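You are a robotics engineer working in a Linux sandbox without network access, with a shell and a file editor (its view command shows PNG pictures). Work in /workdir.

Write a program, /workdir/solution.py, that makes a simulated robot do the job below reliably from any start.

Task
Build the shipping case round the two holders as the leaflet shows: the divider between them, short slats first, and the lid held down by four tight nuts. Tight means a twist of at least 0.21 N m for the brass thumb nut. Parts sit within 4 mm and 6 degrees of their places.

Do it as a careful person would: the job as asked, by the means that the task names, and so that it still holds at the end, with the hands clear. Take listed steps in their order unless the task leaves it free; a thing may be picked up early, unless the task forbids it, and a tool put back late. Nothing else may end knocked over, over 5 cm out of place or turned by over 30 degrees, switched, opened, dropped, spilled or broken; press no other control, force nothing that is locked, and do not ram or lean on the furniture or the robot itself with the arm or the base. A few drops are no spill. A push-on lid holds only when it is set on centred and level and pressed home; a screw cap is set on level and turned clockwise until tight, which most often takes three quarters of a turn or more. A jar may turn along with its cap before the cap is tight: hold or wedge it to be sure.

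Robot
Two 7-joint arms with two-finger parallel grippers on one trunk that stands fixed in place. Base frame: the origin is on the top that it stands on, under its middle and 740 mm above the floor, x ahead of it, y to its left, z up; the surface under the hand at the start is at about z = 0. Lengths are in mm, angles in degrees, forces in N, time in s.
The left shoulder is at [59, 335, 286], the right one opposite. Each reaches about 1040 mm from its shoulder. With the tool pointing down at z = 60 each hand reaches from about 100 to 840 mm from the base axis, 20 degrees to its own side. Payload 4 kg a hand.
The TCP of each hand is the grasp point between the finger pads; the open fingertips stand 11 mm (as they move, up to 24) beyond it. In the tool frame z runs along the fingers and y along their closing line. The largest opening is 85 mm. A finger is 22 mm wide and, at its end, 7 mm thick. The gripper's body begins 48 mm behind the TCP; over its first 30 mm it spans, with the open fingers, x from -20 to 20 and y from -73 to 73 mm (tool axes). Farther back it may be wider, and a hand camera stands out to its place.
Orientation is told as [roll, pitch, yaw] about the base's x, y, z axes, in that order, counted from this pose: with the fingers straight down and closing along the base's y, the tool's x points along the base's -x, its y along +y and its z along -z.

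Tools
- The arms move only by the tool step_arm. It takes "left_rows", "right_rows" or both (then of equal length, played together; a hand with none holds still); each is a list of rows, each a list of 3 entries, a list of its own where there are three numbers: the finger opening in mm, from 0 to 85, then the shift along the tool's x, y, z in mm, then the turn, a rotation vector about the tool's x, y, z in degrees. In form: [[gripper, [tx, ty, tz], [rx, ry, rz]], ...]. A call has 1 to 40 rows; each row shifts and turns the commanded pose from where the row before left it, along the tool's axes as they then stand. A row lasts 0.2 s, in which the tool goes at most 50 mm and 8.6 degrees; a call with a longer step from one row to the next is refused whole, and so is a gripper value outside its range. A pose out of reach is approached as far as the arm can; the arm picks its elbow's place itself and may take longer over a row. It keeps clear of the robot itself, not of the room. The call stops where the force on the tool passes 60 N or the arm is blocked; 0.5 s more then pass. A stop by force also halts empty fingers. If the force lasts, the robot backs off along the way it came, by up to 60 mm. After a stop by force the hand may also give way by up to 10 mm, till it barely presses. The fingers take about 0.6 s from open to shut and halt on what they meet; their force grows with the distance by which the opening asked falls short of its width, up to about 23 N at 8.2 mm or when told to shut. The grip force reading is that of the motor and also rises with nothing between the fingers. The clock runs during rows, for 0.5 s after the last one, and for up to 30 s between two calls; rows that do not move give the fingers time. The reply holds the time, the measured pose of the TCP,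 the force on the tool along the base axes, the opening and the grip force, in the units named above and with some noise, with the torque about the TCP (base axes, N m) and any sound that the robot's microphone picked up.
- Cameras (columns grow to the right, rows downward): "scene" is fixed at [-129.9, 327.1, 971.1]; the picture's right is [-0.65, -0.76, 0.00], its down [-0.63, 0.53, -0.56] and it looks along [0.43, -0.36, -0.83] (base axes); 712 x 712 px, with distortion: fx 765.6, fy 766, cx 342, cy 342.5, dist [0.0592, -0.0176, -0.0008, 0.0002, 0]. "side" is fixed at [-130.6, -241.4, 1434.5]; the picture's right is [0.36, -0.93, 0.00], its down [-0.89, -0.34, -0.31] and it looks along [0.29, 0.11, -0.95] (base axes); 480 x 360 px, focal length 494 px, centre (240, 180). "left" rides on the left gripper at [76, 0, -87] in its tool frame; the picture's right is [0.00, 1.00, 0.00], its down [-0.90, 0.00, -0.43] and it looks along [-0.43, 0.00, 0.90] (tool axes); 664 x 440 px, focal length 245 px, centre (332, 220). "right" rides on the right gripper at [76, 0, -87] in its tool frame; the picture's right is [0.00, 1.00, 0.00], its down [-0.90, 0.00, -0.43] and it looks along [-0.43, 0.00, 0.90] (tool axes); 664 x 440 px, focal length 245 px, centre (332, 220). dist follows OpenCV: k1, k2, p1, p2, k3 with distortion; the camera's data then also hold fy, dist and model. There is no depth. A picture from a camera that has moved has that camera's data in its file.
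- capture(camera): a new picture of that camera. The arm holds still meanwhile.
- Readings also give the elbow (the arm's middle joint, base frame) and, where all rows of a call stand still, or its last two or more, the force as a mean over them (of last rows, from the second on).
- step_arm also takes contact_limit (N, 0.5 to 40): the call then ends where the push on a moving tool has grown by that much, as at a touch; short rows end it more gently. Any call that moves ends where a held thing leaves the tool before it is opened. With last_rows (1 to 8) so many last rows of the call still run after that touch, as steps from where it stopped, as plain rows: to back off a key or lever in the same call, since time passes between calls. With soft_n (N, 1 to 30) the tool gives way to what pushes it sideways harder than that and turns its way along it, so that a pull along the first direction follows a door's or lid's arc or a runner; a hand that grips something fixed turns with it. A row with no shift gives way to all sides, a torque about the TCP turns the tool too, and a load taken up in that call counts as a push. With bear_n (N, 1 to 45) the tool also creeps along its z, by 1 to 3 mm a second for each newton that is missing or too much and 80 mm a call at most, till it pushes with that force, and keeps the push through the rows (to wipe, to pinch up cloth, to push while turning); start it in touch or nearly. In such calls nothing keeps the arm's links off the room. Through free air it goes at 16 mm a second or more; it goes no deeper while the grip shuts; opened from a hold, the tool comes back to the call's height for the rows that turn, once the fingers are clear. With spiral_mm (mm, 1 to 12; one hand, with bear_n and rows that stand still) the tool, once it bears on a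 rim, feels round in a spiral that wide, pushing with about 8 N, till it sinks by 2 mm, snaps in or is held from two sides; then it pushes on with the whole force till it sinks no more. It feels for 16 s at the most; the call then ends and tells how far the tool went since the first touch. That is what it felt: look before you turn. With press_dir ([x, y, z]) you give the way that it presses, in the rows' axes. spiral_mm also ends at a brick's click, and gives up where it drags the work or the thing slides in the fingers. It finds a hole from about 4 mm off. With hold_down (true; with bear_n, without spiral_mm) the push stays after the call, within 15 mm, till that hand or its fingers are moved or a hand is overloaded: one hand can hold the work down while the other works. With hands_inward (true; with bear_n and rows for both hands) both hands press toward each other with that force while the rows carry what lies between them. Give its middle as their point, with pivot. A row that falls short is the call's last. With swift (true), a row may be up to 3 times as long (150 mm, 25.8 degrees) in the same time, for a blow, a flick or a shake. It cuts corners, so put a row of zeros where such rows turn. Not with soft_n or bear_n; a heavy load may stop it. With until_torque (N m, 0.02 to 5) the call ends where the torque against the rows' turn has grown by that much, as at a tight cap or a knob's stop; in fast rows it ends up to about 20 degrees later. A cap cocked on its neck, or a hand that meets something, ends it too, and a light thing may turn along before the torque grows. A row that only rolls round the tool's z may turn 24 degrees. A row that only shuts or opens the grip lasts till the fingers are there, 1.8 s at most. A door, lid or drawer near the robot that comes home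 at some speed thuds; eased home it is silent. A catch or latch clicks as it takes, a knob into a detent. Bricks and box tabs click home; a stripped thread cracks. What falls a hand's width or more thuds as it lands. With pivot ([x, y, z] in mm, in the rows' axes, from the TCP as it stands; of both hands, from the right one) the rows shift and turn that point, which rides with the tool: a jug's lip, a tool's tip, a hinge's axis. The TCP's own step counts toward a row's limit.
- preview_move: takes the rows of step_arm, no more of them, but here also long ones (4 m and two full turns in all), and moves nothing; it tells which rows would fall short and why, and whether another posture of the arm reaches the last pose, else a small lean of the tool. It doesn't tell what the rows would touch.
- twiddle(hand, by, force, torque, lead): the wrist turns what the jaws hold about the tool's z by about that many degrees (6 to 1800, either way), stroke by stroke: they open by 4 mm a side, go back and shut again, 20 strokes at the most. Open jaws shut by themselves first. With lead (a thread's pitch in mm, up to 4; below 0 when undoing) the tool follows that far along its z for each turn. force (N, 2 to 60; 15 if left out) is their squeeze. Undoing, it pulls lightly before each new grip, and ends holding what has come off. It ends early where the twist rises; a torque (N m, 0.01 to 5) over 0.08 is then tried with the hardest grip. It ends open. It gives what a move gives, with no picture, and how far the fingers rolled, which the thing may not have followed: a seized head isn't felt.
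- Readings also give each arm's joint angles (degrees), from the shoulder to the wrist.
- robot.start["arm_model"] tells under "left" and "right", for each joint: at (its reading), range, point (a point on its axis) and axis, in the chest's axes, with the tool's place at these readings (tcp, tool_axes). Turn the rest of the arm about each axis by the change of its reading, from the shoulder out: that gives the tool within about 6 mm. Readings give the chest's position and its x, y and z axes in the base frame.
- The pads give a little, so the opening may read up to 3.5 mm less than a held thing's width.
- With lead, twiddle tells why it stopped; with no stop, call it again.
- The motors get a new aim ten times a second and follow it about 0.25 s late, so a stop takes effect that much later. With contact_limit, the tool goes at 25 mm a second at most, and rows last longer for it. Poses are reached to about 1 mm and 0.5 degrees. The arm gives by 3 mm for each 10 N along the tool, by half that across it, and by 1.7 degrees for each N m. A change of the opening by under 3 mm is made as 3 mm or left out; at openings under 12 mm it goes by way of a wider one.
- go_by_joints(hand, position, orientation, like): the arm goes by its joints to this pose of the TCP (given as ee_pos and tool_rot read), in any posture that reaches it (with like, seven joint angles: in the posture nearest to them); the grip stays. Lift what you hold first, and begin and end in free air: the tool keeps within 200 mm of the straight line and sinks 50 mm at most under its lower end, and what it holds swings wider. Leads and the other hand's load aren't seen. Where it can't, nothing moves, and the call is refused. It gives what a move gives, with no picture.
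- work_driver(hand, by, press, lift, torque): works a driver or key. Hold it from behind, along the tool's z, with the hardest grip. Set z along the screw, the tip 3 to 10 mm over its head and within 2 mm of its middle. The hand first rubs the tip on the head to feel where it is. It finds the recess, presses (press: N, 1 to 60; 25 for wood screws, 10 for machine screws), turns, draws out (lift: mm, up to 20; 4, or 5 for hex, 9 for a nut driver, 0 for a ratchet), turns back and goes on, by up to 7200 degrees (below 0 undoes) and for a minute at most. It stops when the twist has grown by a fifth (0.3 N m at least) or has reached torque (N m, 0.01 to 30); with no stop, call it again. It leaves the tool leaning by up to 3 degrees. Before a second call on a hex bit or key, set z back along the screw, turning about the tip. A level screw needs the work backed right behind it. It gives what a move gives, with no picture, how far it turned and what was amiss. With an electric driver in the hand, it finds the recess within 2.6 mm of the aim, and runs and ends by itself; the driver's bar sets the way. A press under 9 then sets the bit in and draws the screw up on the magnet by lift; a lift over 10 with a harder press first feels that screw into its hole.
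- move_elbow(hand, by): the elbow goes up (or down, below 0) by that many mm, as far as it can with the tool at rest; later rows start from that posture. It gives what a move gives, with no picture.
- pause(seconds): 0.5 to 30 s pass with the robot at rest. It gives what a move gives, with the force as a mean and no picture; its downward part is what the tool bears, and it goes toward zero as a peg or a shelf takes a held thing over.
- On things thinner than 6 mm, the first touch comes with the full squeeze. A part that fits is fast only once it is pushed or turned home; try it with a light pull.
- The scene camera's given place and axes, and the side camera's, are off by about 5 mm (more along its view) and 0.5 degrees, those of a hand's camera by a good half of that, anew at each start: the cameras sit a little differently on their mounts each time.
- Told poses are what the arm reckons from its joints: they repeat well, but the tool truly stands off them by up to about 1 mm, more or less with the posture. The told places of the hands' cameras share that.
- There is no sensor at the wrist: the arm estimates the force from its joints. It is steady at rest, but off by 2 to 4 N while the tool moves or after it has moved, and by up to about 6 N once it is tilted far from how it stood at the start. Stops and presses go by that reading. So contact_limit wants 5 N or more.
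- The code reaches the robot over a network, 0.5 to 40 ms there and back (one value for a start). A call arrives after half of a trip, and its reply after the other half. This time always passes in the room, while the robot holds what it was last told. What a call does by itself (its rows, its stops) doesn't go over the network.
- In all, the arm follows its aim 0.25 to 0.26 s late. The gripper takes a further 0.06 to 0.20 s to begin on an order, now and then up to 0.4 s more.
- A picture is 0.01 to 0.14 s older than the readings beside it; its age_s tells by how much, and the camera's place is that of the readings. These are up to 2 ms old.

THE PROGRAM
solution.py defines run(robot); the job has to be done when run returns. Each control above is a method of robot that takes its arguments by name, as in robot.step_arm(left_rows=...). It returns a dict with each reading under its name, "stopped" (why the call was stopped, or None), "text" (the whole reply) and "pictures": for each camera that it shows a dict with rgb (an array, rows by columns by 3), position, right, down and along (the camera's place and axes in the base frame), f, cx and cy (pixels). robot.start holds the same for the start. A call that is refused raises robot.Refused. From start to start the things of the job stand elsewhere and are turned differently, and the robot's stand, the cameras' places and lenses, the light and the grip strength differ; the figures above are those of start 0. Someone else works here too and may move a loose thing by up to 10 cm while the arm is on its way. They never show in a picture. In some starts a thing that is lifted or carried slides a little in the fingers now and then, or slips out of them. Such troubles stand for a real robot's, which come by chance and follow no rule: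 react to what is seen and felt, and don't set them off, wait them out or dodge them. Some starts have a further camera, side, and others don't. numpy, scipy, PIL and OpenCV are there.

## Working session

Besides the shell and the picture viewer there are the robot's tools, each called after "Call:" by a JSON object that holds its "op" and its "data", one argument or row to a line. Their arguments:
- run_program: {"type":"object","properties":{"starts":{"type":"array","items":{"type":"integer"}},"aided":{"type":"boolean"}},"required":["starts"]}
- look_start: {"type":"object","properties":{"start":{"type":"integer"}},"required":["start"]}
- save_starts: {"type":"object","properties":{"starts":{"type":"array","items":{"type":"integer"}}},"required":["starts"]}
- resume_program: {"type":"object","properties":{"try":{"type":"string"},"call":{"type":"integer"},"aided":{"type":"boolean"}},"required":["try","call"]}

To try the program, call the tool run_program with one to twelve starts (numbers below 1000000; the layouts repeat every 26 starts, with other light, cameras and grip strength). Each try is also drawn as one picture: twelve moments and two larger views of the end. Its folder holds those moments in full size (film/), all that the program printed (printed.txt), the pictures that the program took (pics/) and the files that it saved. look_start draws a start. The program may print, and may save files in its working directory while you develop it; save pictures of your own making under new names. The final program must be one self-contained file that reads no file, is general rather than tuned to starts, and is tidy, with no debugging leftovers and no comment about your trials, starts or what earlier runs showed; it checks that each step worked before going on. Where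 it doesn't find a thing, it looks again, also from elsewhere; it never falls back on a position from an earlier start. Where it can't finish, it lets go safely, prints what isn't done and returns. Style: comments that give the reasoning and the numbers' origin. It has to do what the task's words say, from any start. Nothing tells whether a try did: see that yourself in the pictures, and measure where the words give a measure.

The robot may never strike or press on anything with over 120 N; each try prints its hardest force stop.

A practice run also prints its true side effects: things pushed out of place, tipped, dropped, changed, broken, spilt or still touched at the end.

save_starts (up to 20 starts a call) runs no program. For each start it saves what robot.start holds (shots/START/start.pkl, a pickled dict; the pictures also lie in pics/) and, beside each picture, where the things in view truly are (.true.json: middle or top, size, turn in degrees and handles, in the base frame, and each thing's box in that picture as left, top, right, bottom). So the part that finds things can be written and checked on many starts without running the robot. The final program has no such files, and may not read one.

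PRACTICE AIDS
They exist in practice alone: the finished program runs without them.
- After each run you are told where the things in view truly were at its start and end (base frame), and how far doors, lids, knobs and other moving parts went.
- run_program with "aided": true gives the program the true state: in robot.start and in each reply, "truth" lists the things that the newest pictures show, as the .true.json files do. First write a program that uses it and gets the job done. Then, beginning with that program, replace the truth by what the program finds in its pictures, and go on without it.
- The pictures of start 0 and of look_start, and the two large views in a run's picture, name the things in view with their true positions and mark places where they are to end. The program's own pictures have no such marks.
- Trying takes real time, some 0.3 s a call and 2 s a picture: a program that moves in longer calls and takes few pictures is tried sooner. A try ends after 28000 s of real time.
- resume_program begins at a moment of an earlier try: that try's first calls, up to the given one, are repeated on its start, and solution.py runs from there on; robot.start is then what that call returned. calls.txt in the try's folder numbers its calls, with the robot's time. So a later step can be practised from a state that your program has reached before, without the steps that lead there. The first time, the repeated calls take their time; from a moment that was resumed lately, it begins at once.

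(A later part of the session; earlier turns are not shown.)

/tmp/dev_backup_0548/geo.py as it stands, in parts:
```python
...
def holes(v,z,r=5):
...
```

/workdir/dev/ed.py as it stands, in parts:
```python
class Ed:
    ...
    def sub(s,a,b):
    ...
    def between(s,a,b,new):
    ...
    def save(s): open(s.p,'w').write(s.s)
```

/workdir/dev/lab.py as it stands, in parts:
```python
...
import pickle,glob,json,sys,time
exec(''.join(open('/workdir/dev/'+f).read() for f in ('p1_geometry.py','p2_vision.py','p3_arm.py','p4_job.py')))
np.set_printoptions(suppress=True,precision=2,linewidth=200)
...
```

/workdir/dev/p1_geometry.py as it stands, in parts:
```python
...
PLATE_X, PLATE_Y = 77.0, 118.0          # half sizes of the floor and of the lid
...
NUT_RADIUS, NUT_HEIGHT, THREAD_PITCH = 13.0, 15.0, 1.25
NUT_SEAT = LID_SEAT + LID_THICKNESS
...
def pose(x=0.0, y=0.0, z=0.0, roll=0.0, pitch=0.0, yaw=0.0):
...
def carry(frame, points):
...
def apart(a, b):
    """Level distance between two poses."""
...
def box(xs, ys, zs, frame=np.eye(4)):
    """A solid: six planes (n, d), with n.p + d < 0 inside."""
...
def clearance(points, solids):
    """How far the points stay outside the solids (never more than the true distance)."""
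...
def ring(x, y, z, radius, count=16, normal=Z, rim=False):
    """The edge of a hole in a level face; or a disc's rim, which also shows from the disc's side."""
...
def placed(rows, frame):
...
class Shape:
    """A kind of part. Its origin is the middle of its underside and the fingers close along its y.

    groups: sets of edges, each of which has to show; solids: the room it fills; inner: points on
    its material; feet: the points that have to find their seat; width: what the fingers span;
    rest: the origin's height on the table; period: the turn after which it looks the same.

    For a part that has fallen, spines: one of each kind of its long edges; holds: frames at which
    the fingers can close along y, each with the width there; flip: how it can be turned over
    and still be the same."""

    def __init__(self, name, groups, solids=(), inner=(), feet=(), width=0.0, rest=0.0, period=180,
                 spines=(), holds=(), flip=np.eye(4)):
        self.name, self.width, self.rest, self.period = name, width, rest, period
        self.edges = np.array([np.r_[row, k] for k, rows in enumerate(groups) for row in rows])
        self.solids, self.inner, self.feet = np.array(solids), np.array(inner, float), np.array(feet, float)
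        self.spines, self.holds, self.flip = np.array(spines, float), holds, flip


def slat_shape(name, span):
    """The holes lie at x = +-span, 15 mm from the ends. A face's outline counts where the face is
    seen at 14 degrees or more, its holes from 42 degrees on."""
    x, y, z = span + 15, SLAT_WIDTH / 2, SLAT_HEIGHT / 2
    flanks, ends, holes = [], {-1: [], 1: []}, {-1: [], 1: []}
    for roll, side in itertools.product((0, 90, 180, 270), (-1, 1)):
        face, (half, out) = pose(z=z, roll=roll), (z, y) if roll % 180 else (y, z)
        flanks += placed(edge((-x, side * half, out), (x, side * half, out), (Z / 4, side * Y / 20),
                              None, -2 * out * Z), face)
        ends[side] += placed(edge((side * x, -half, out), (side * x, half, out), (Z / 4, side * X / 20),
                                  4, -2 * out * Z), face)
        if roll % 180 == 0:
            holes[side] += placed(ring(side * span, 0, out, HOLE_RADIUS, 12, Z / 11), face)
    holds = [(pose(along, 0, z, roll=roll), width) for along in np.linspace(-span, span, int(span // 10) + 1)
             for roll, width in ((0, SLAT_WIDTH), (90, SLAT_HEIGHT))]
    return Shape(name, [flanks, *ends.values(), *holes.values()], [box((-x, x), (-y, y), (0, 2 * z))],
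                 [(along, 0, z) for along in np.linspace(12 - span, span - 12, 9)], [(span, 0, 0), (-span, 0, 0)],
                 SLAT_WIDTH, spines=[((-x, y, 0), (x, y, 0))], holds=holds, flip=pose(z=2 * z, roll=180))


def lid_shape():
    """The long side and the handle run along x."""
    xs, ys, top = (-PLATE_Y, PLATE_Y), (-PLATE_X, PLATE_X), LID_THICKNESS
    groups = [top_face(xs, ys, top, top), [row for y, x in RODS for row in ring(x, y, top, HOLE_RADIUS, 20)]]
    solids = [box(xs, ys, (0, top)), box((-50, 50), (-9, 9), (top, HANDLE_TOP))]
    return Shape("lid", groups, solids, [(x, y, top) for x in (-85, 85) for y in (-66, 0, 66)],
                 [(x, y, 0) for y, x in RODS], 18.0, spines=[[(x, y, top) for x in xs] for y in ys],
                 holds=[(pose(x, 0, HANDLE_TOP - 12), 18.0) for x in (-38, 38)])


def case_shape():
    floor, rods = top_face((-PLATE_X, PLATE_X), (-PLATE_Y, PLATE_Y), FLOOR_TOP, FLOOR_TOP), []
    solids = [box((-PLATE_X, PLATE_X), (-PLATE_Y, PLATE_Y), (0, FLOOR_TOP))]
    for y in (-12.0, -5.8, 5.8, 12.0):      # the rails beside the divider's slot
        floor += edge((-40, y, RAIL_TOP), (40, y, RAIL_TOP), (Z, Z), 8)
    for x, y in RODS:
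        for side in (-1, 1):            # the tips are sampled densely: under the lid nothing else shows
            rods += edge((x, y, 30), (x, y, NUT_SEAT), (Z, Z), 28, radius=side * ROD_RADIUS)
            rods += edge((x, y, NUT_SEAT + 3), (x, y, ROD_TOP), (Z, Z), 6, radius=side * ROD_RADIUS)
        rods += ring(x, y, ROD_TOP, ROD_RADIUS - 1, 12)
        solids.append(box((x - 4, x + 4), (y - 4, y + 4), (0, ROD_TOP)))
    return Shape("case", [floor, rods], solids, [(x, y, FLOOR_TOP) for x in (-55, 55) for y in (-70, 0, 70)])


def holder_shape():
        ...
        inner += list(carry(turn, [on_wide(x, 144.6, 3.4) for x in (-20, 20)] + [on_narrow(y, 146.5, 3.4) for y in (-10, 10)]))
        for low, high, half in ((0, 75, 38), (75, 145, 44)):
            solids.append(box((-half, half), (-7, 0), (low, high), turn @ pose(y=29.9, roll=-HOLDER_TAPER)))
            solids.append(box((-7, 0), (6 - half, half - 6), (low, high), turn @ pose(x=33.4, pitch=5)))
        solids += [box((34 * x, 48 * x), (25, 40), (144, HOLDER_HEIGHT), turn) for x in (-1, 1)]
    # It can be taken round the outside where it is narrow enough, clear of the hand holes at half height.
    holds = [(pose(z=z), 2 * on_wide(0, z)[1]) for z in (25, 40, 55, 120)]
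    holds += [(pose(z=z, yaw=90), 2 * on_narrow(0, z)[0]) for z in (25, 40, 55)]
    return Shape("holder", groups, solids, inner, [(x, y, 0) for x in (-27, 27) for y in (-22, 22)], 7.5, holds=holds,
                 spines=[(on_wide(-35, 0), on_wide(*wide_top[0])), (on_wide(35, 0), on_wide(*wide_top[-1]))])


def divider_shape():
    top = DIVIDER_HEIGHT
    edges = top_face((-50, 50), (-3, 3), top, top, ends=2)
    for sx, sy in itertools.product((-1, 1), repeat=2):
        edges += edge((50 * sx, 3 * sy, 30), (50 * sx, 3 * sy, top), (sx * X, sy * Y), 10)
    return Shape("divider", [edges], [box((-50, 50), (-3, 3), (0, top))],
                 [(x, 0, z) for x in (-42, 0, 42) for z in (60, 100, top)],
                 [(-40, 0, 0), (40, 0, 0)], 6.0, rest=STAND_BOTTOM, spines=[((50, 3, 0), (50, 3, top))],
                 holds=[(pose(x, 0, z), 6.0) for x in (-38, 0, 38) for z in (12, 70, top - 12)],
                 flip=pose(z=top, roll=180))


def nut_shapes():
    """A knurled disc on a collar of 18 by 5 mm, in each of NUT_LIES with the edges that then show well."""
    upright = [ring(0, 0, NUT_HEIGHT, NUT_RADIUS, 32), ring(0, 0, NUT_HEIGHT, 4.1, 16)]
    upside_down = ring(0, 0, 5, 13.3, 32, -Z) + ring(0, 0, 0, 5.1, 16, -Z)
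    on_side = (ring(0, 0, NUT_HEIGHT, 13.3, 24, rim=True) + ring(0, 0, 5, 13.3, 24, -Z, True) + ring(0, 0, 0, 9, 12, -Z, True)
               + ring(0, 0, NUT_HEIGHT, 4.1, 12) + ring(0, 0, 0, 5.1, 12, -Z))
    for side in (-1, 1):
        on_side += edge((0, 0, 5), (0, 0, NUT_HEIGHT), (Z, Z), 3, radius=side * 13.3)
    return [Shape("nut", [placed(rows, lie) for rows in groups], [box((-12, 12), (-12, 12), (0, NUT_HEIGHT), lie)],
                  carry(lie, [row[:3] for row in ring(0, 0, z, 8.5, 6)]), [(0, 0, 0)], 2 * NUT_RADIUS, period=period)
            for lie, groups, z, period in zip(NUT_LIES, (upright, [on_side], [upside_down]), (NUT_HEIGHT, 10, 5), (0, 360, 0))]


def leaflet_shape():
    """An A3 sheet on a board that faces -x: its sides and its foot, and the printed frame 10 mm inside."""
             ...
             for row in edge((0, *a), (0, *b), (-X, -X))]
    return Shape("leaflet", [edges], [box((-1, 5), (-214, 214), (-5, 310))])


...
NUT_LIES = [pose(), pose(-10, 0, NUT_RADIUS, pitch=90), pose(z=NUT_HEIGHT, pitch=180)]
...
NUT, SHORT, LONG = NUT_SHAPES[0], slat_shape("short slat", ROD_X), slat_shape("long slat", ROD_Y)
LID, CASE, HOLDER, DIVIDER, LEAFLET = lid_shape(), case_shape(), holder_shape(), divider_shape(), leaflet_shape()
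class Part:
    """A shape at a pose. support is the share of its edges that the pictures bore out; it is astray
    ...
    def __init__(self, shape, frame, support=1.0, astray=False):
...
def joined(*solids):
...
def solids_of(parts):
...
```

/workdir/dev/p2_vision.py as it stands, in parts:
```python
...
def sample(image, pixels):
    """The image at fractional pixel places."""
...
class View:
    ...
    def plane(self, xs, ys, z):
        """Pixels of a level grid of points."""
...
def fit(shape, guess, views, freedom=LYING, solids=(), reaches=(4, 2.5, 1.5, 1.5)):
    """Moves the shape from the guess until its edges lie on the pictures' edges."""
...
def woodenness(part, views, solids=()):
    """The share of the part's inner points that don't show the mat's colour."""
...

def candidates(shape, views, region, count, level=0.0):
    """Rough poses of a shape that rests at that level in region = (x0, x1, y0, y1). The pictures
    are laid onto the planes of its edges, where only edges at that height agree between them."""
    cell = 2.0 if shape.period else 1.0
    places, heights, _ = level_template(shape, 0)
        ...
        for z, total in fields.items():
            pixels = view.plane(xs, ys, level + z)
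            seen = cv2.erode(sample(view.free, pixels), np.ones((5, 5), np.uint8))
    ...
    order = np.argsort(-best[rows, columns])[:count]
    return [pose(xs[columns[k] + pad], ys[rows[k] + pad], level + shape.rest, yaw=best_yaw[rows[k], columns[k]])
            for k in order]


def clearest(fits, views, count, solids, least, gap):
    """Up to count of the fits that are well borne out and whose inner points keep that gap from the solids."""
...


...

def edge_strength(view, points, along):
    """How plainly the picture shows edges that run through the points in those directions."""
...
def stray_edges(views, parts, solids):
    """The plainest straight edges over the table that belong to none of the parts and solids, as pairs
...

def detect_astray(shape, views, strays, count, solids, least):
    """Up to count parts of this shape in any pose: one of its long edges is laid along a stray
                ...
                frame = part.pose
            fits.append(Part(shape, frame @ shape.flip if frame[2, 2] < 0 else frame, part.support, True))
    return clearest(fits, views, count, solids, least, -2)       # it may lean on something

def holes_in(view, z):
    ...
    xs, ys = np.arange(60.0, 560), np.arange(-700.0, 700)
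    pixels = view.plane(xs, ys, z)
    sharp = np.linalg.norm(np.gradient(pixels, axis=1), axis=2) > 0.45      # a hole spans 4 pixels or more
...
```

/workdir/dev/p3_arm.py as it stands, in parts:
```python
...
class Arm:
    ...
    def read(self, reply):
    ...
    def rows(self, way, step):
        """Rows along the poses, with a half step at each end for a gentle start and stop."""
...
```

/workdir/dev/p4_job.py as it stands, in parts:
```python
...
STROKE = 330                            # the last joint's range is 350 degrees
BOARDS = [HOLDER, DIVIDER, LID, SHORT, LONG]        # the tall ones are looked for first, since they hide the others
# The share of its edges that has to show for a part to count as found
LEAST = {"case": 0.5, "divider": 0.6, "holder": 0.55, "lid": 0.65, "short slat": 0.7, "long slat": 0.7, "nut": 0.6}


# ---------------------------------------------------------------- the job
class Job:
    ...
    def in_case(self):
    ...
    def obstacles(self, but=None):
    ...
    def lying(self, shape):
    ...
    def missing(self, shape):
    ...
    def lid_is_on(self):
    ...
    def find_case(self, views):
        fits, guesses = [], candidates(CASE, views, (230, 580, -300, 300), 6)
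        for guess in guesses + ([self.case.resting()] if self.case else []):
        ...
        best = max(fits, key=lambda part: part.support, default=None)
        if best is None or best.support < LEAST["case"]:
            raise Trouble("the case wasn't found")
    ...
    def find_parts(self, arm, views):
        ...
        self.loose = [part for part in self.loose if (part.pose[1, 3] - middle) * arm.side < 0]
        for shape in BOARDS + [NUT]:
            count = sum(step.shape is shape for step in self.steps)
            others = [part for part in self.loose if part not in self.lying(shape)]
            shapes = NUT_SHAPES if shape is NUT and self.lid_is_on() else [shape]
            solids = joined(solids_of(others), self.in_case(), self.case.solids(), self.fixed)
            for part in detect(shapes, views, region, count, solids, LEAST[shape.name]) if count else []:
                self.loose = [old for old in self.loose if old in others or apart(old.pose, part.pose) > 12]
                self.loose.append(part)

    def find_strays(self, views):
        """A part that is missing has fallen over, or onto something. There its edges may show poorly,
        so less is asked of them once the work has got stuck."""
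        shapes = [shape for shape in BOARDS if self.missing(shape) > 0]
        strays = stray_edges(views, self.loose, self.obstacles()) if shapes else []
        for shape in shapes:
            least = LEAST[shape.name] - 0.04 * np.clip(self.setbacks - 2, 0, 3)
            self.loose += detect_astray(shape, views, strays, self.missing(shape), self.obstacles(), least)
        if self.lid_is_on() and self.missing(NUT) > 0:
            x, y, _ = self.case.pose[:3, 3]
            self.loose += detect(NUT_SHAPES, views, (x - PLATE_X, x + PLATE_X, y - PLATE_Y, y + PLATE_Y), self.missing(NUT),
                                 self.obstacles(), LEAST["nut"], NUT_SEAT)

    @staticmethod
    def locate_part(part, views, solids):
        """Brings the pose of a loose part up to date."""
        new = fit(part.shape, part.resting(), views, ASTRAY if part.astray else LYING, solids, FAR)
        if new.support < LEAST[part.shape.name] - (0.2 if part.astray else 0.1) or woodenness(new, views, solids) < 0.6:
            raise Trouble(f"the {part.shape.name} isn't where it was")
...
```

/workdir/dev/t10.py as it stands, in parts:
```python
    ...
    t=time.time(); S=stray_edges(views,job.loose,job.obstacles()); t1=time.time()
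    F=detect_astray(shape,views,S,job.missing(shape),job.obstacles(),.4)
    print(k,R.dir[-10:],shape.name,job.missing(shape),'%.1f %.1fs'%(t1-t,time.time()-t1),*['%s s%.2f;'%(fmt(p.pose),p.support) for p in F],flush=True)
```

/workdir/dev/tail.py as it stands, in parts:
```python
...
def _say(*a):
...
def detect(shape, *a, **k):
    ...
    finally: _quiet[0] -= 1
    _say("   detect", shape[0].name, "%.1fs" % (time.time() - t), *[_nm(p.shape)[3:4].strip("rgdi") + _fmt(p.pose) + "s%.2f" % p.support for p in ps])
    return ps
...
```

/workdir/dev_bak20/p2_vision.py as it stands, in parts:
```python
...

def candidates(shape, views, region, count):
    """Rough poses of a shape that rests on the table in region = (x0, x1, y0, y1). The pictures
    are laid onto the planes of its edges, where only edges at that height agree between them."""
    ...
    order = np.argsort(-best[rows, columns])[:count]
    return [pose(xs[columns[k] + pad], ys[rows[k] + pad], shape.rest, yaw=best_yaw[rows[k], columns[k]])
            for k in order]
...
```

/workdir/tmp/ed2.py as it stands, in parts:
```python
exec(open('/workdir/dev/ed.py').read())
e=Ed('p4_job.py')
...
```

```bash
cd /workdir && python3 - <<'E'
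exec(open('/workdir/dev/ed.py').read())
e=Ed('p1_geometry.py')
e.sub('''    groups: sets of edges, each of which has to show; solids: the room it fills; inner: points on
    its material; feet: the points that have to find their seat; width: what the fingers span;
    rest: the origin's height on the table; period: the turn after which it looks the same.
''','''    groups: sets of edges, each of which has to show; least: the share of them that the pictures have
    to bear out; solids: the room it fills; inner: points on its material; feet: the points that have
    to find their seat; width: what the fingers span; rest: the origin's height on the table;
    period: the turn after which it looks the same.
''').sub("def __init__(self, name, groups, solids=()","def __init__(self, name, groups, least=0.0, solids=()").sub("self.name, self.width, self.rest, self.period = name, width, rest, period","self.name, self.least, self.width, self.rest, self.period = name, least, width, rest, period")
e.sub("*holes.values()], [box","*holes.values()], 0.7, [box").sub('Shape("lid", groups, solids','Shape("lid", groups, 0.65, solids').sub('[floor, rods], solids','[floor, rods], 0.5, solids').sub('Shape("holder", groups, solids','Shape("holder", groups, 0.55, solids').sub('Shape("divider", [edges], [box','Shape("divider", [edges], 0.6, [box').sub('Shape("leaflet", [edges], [box','Shape("leaflet", [edges], solids=[box')
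e.between('    return [Shape("nut", [placed','def leaflet_shape','''    return [Shape("nut", [placed(rows, lie) for rows in groups], least, [box((-12, 12), (-12, 12), (0, NUT_HEIGHT), lie)],
                  carry(lie, [row[:3] for row in ring(0, 0, z, 8.5, 6)]), [(0, 0, 0)], 2 * NUT_RADIUS, period=period)
            for lie, (groups, least, z, period) in zip(NUT_LIES, ((upright, 0.6, NUT_HEIGHT, 0), ([on_side], 0.45, 10, 360),
                                                                  ([upside_down], 0.6, 5, 0)))]


''')
e.save()
e=Ed('p2_vision.py')
e.sub('''    return [pose(xs[columns[k] + pad], ys[rows[k] + pad], level + shape.rest, yaw=best_yaw[rows[k], columns[k]])
            for k in order]
''','''    return [Part(shape, pose(xs[columns[k] + pad], ys[rows[k] + pad], level + shape.rest, yaw=best_yaw[rows[k], columns[k]]))
            for k in order]


def nut_candidates(views, region, solids, level=0.0):
    """Rough poses of nuts that may lie any way. On its side a nut has few plain edges, but brass has far
    less blue in it than the mat or the lid, so it is looked for as a spot of that colour."""
    xs, ys = (np.arange(a - 24, b + 25, 2.0) for a, b in (region[:2], region[2:]))
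    layers = []
    for view in views:
        pixels = view.plane(xs, ys, level + 10)
        red, _, blue = np.moveaxis(sample(view.image, pixels), 2, 0)
        layers.append(np.ma.array((red - blue) / (red + blue + 20), mask=sample(view.free, pixels) < 1))
    brass, radius = np.ma.median(np.ma.stack(layers), axis=0).filled(0), 2 * np.hypot(*np.mgrid[-11:12, -11:12])
    score = (cv2.filter2D(brass, -1, (radius < 9) / np.sum(radius < 9))
             - ndimage.percentile_filter(brass, 70, footprint=(radius > 18) & (radius < 23)))[12:-12, 12:-12]
    spots = sorted((-score[j, i], xs[i + 12], ys[j + 12])
                   for j, i in np.argwhere((score == ndimage.maximum_filter(score, 11)) & (score > 0.12)))
    spots = [(x, y) for _, x, y in spots if clearance([x, y, level + 10], solids) > 5][:5]
    return [Part(shape, pose(x, y, level, yaw=yaw))
            for x, y in spots for shape in NUT_SHAPES for yaw in range(0, shape.period or 1, 30)]
''')
e.sub('"""Rough poses of a shape that rests at that level in region = (x0, x1, y0, y1). The pictures','"""Rough poses of a shape that rests on the table in region = (x0, x1, y0, y1). The pictures').sub("def candidates(shape, views, region, count, level=0.0):","def candidates(shape, views, region, count):").sub("view.plane(xs, ys, level + z)","view.plane(xs, ys, z)").sub("ys[rows[k] + pad], level + shape.rest,","ys[rows[k] + pad], shape.rest,")
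e.between('def clearest(','def edge_strength(','''def clearest(fits, views, count, solids, gap):
    """Up to count of the fits that are well borne out and whose inner points keep that gap from the solids."""
    parts = []
    for part in sorted(fits, key=lambda part: -part.support):
        inner = carry(part.pose, part.shape.inner)
        if (part.support >= part.shape.least and woodenness(part, views, solids) > 0.75
                and clearance(inner, solids_of(parts)) > 5 and clearance(inner, solids) > gap):
            parts.append(part)
    return parts[:count]


def detect(guesses, views, count, solids):
    """Up to count of the guessed parts, as they truly rest. Heights come out right to 1.5 mm, so
    a fit that sinks or rises farther counts for less."""
    fits = [fit(guess.shape, guess.pose, views, solids=solids, reaches=(4, 4, 2.5, 1.5, 1.5)) for guess in guesses]
    for part, guess in zip(fits, guesses):
        part.support -= max(abs(part.pose[2, 3] - guess.pose[2, 3]) - 1.5, 0) / 10
        part.astray = guess.pose[2, 3] > guess.shape.rest
    return clearest(fits, views, count, solids, 1)


''')
e.sub("def detect_astray(shape, views, strays, count, solids, least):","def detect_astray(shape, views, strays, count, solids, leniency):").sub("else frame, part.support, True))","else frame, part.support + leniency, True))").sub("clearest(fits, views, count, solids, least, -2)","clearest(fits, views, count, solids, -2)")
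e.save()
e=Ed('p4_job.py')
e.between('# The share of its edges that has','\n\n\n# ---','').sub("hide the others\n\n\n\n","hide the others\n\n\n")
e.sub("fits, guesses = [], candidates(CASE, views, (230, 580, -300, 300), 6)","fits, guesses = [], [part.pose for part in candidates(CASE, views, (230, 580, -300, 300), 6)]")
e.between('        for shape in BOARDS + [NUT]:','    @staticmethod\n    def locate_part','''        for shape in BOARDS + [NUT]:
            count = sum(step.shape is shape for step in self.steps)
            if count == 0:
                continue
            others = [part for part in self.loose if part not in self.lying(shape)]
            solids = joined(solids_of(others), self.in_case(), self.case.solids(), self.fixed)
            guesses = candidates(shape, views, region, 2 * count + 5)
            if self.lid_is_on():        # from now on a nut may have fallen
                guesses += nut_candidates(views, region, solids)
            for part in detect(guesses, views, count, solids):
                self.loose = [old for old in self.loose if old in others or apart(old.pose, part.pose) > 12] + [part]

    def find_strays(self, views):
        """A part that is missing has fallen over, or onto something. There its edges may show poorly,
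        so less is asked of them once the work has got stuck."""
        shapes = [shape for shape in BOARDS if self.missing(shape) > 0]
        strays = stray_edges(views, self.loose, self.obstacles()) if shapes else []
        leniency = 0.04 * np.clip(self.setbacks - 2, 0, 3)
        for shape in shapes:
            self.loose += detect_astray(shape, views, strays, self.missing(shape), self.obstacles(), leniency)
        if self.lid_is_on() and self.missing(NUT) > 0:
            x, y, _ = self.case.pose[:3, 3]
            guesses = nut_candidates(views, (x - PLATE_X, x + PLATE_X, y - PLATE_Y, y + PLATE_Y), self.obstacles(), NUT_SEAT)
            self.loose += detect(guesses, views, self.missing(NUT), self.obstacles())

''')
e.s=e.s.replace('LEAST["case"]',"CASE.least").replace('LEAST["nut"]',"NUT.least").replace("LEAST[part.shape.name]","part.shape.least")
assert 'LEAST' not in e.s
e.save()
Ed('tail.py').sub('_say("   detect", shape[0].name,','_say("   detect", shape[0].shape.name if shape else "nothing",').save()
Ed('t10.py').sub("job.obstacles(),.4)","job.obstacles(),.2)").save()
E
cat >> tmp/n3.py <<'E'
E
python3 tmp/n3.py 27_7:0 25_7:436 25_22:510 25_23:0 25_17:0 | cut -c1-200; grep -n "" dev/p4_job.py | sed -n 92,104p
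```

```text
27_7 521 right 12 2.0s 2(373.3 -347.7 -0.4 | -0.0 -0.0 0.0) s0.91
27_7 561 right 12 2.1s 1(431.3 -502.7 0.0 | 0.0 -0.0 44.3) s0.53
27_7 603 right 12 1.9s 0(431.6 -499.0 -0.0 | -0.0 -0.0 -0.0) s0.82
25_7 436 right 6 1.4s 0(403.2 -380.7 0.1 | -0.0 -0.0 0.0) s0.85 0(374.0 -460.6 -0.2 | 0.0 -0.0 0.0) s0.84
25_7 449 left 6 1.5s 0(471.1 291.9 -0.0 | -0.0 -0.0 -0.0) s0.94 0(497.5 339.5 -0.3 | 0.0 0.0 -0.0) s0.83
25_7 474 right 12 2.5s 2(373.3 -347.6 -0.5 | -0.0 -0.0 -0.0) s0.86 0(373.6 -460.7 -0.5 | -0.0 0.0 0.0) s0.83
25_7 526 right 6 1.1s 2(373.3 -347.9 -0.5 | -0.0 -0.0 0.0) s0.88
25_7 543 right 6 1.1s 2(373.0 -347.7 -0.6 | -0.0 0.0 -0.0) s0.88
25_7 555 left 6 1.9s 0(471.3 292.1 0.6 | -0.0 0.0 0.0) s0.90 0(498.0 339.6 -0.2 | -0.0 0.0 0.0) s0.80
25_7 574 right 5 1.0s 2(373.3 -348.0 -0.6 | -0.0 -0.0 0.0) s0.91
25_7 584 left 6 1.6s 0(471.1 292.0 -0.3 | -0.0 0.0 -0.0) s0.97 0(497.6 339.5 0.0 | -0.0 0.0 -0.0) s0.86
25_7 603 right 6 1.2s 2(373.5 -347.8 -0.2 | -0.0 0.0 0.0) s0.86 1(480.2 -27.5 182.1 | -0.0 0.0 4.7) s0.51
25_7 615 left 6 1.9s 0(471.0 292.1 -0.8 | -0.0 0.0 -0.0) s0.83 0(497.7 339.7 -1.4 | 0.0 0.0 0.0) s0.76
25_7 634 right 6 1.1s 2(373.7 -347.6 -0.0 | -0.0 -0.0 -0.0) s0.87
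25_7 646 left 5 1.6s 0(497.6 339.7 0.1 | -0.0 0.0 0.0) s0.89 0(471.1 292.2 0.1 | 0.0 0.0 0.0) s0.87
25_7 665 right 6 1.2s 2(373.4 -347.7 0.0 | -0.0 -0.0 0.0) s0.78
25_7 677 left 6 1.7s 0(471.1 292.2 0.2 | -0.0 0.0 -0.0) s0.88 0(497.8 339.5 0.3 | 0.0 0.0 0.0) s0.82
25_22 510 left 12 2.5s 0(434.9 496.6 -0.1 | 0.0 0.0 0.0) s0.88 0(571.0 299.5 0.1 | -0.0 0.0 -0.0) s0.86
25_22 544 left 12 2.9s 0(570.9 299.5 0.2 | -0.0 0.0 -0.0) s0.82 2(473.6 501.4 -1.5 | -0.0 -0.0 -0.0) s0.74
25_22 568 right 6 1.8s 1(400.6 97.6 182.0 | -0.0 -0.0 91.3) s0.46
25_22 604 left 12 1.9s 2(473.8 501.4 -1.3 | -0.0 -0.0 -0.0) s0.74
25_22 633 left 6 1.1s 2(473.5 500.8 -0.5 | -0.0 -0.0 0.0) s0.73
25_22 645 right 6 1.8s
25_22 658 right 5 1.9s
25_22 668 left 6 1.5s 2(473.9 501.8 -0.5 | -0.0 -0.0 0.0) s0.77
25_22 681 left 6 1.5s 2(473.7 501.2 -1.2 | 0.0 -0.0 -0.0) s0.67
25_22 693 right 6 1.6s
25_22 706 right 6 1.2s 1(402.4 98.3 182.0 | 0.0 -0.0 90.7) s0.62
25_22 718 left 5 0.9s 2(473.1 501.1 -0.3 | -0.0 0.0 -0.0) s0.81
25_22 774 left 6 1.1s 2(475.3 499.9 -1.2 | -0.0 0.0 -0.0) s0.66
25_22 786 right 6 1.6s
25_23 426 right 6 2.2s 0(408.9 -262.2 -0.3 | 0.0 0.0 -0.0) s0.95 0(390.0 -335.5 0.0 | -0.0 0.0 0.0) s0.90
25_23 438 left 6 1.3s 0(582.6 398.0 0.1 | 0.0 -0.0 0.0) s0.88 0(473.2 508.9 0.1 | 0.0 -0.0 -0.0) s0.88
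25_17 448 right 6 2.1s 0(389.7 -297.6 -0.1 | -0.0 0.0 -0.0) s1.00 0(421.1 -232.1 -0.2 | 0.0 0.0 0.0) s0.99
25_17 460 left 6 1.7s 0(493.2 425.1 0.1 | 0.0 -0.0 -0.0) s0.95 0(575.0 485.2 0.2 | 0.0 -0.0 -0.0) s0.88
92:    return steps
93:
94:
95:# x, y, z, pitch and yaw for the left hand, mirrored for the right one. The camera looks on its half
96:# of the table from all round, which is what shows how it is mounted.
97:SURVEY = [(400, 470, 270, 25, 10), (500, 400, 320, 15, 70), (420, 430, 290, 0, 150),
98:          (410, 250, 260, 10, 130), (330, 170, 270, 20, 60), (480, 130, 330, 20, 0)]
99:# How far a fit may move a part between the flat pads, if it is held fast and if it has slid
100:STEADY, SLID = (1.0, 0.7, 0.7, 0.3, 0.3, 0.4), (4, 1.0, 3, 0.3, 4, 0.5)
101:SEATED = (1.5, 1.5, 1, 0.5, 0.5, 1)     # the play that a part has in the case
102:ASTRAY = (3, 3, 3, 2, 2, 2)             # how far a fit may move a part that may lie any way
103:HOVER, STAND_OFF = 42, 130              # a hand pauses this far from a part, and from the other hand's
104:STROKE = 330                            # the last joint's range is 350 degrees
```

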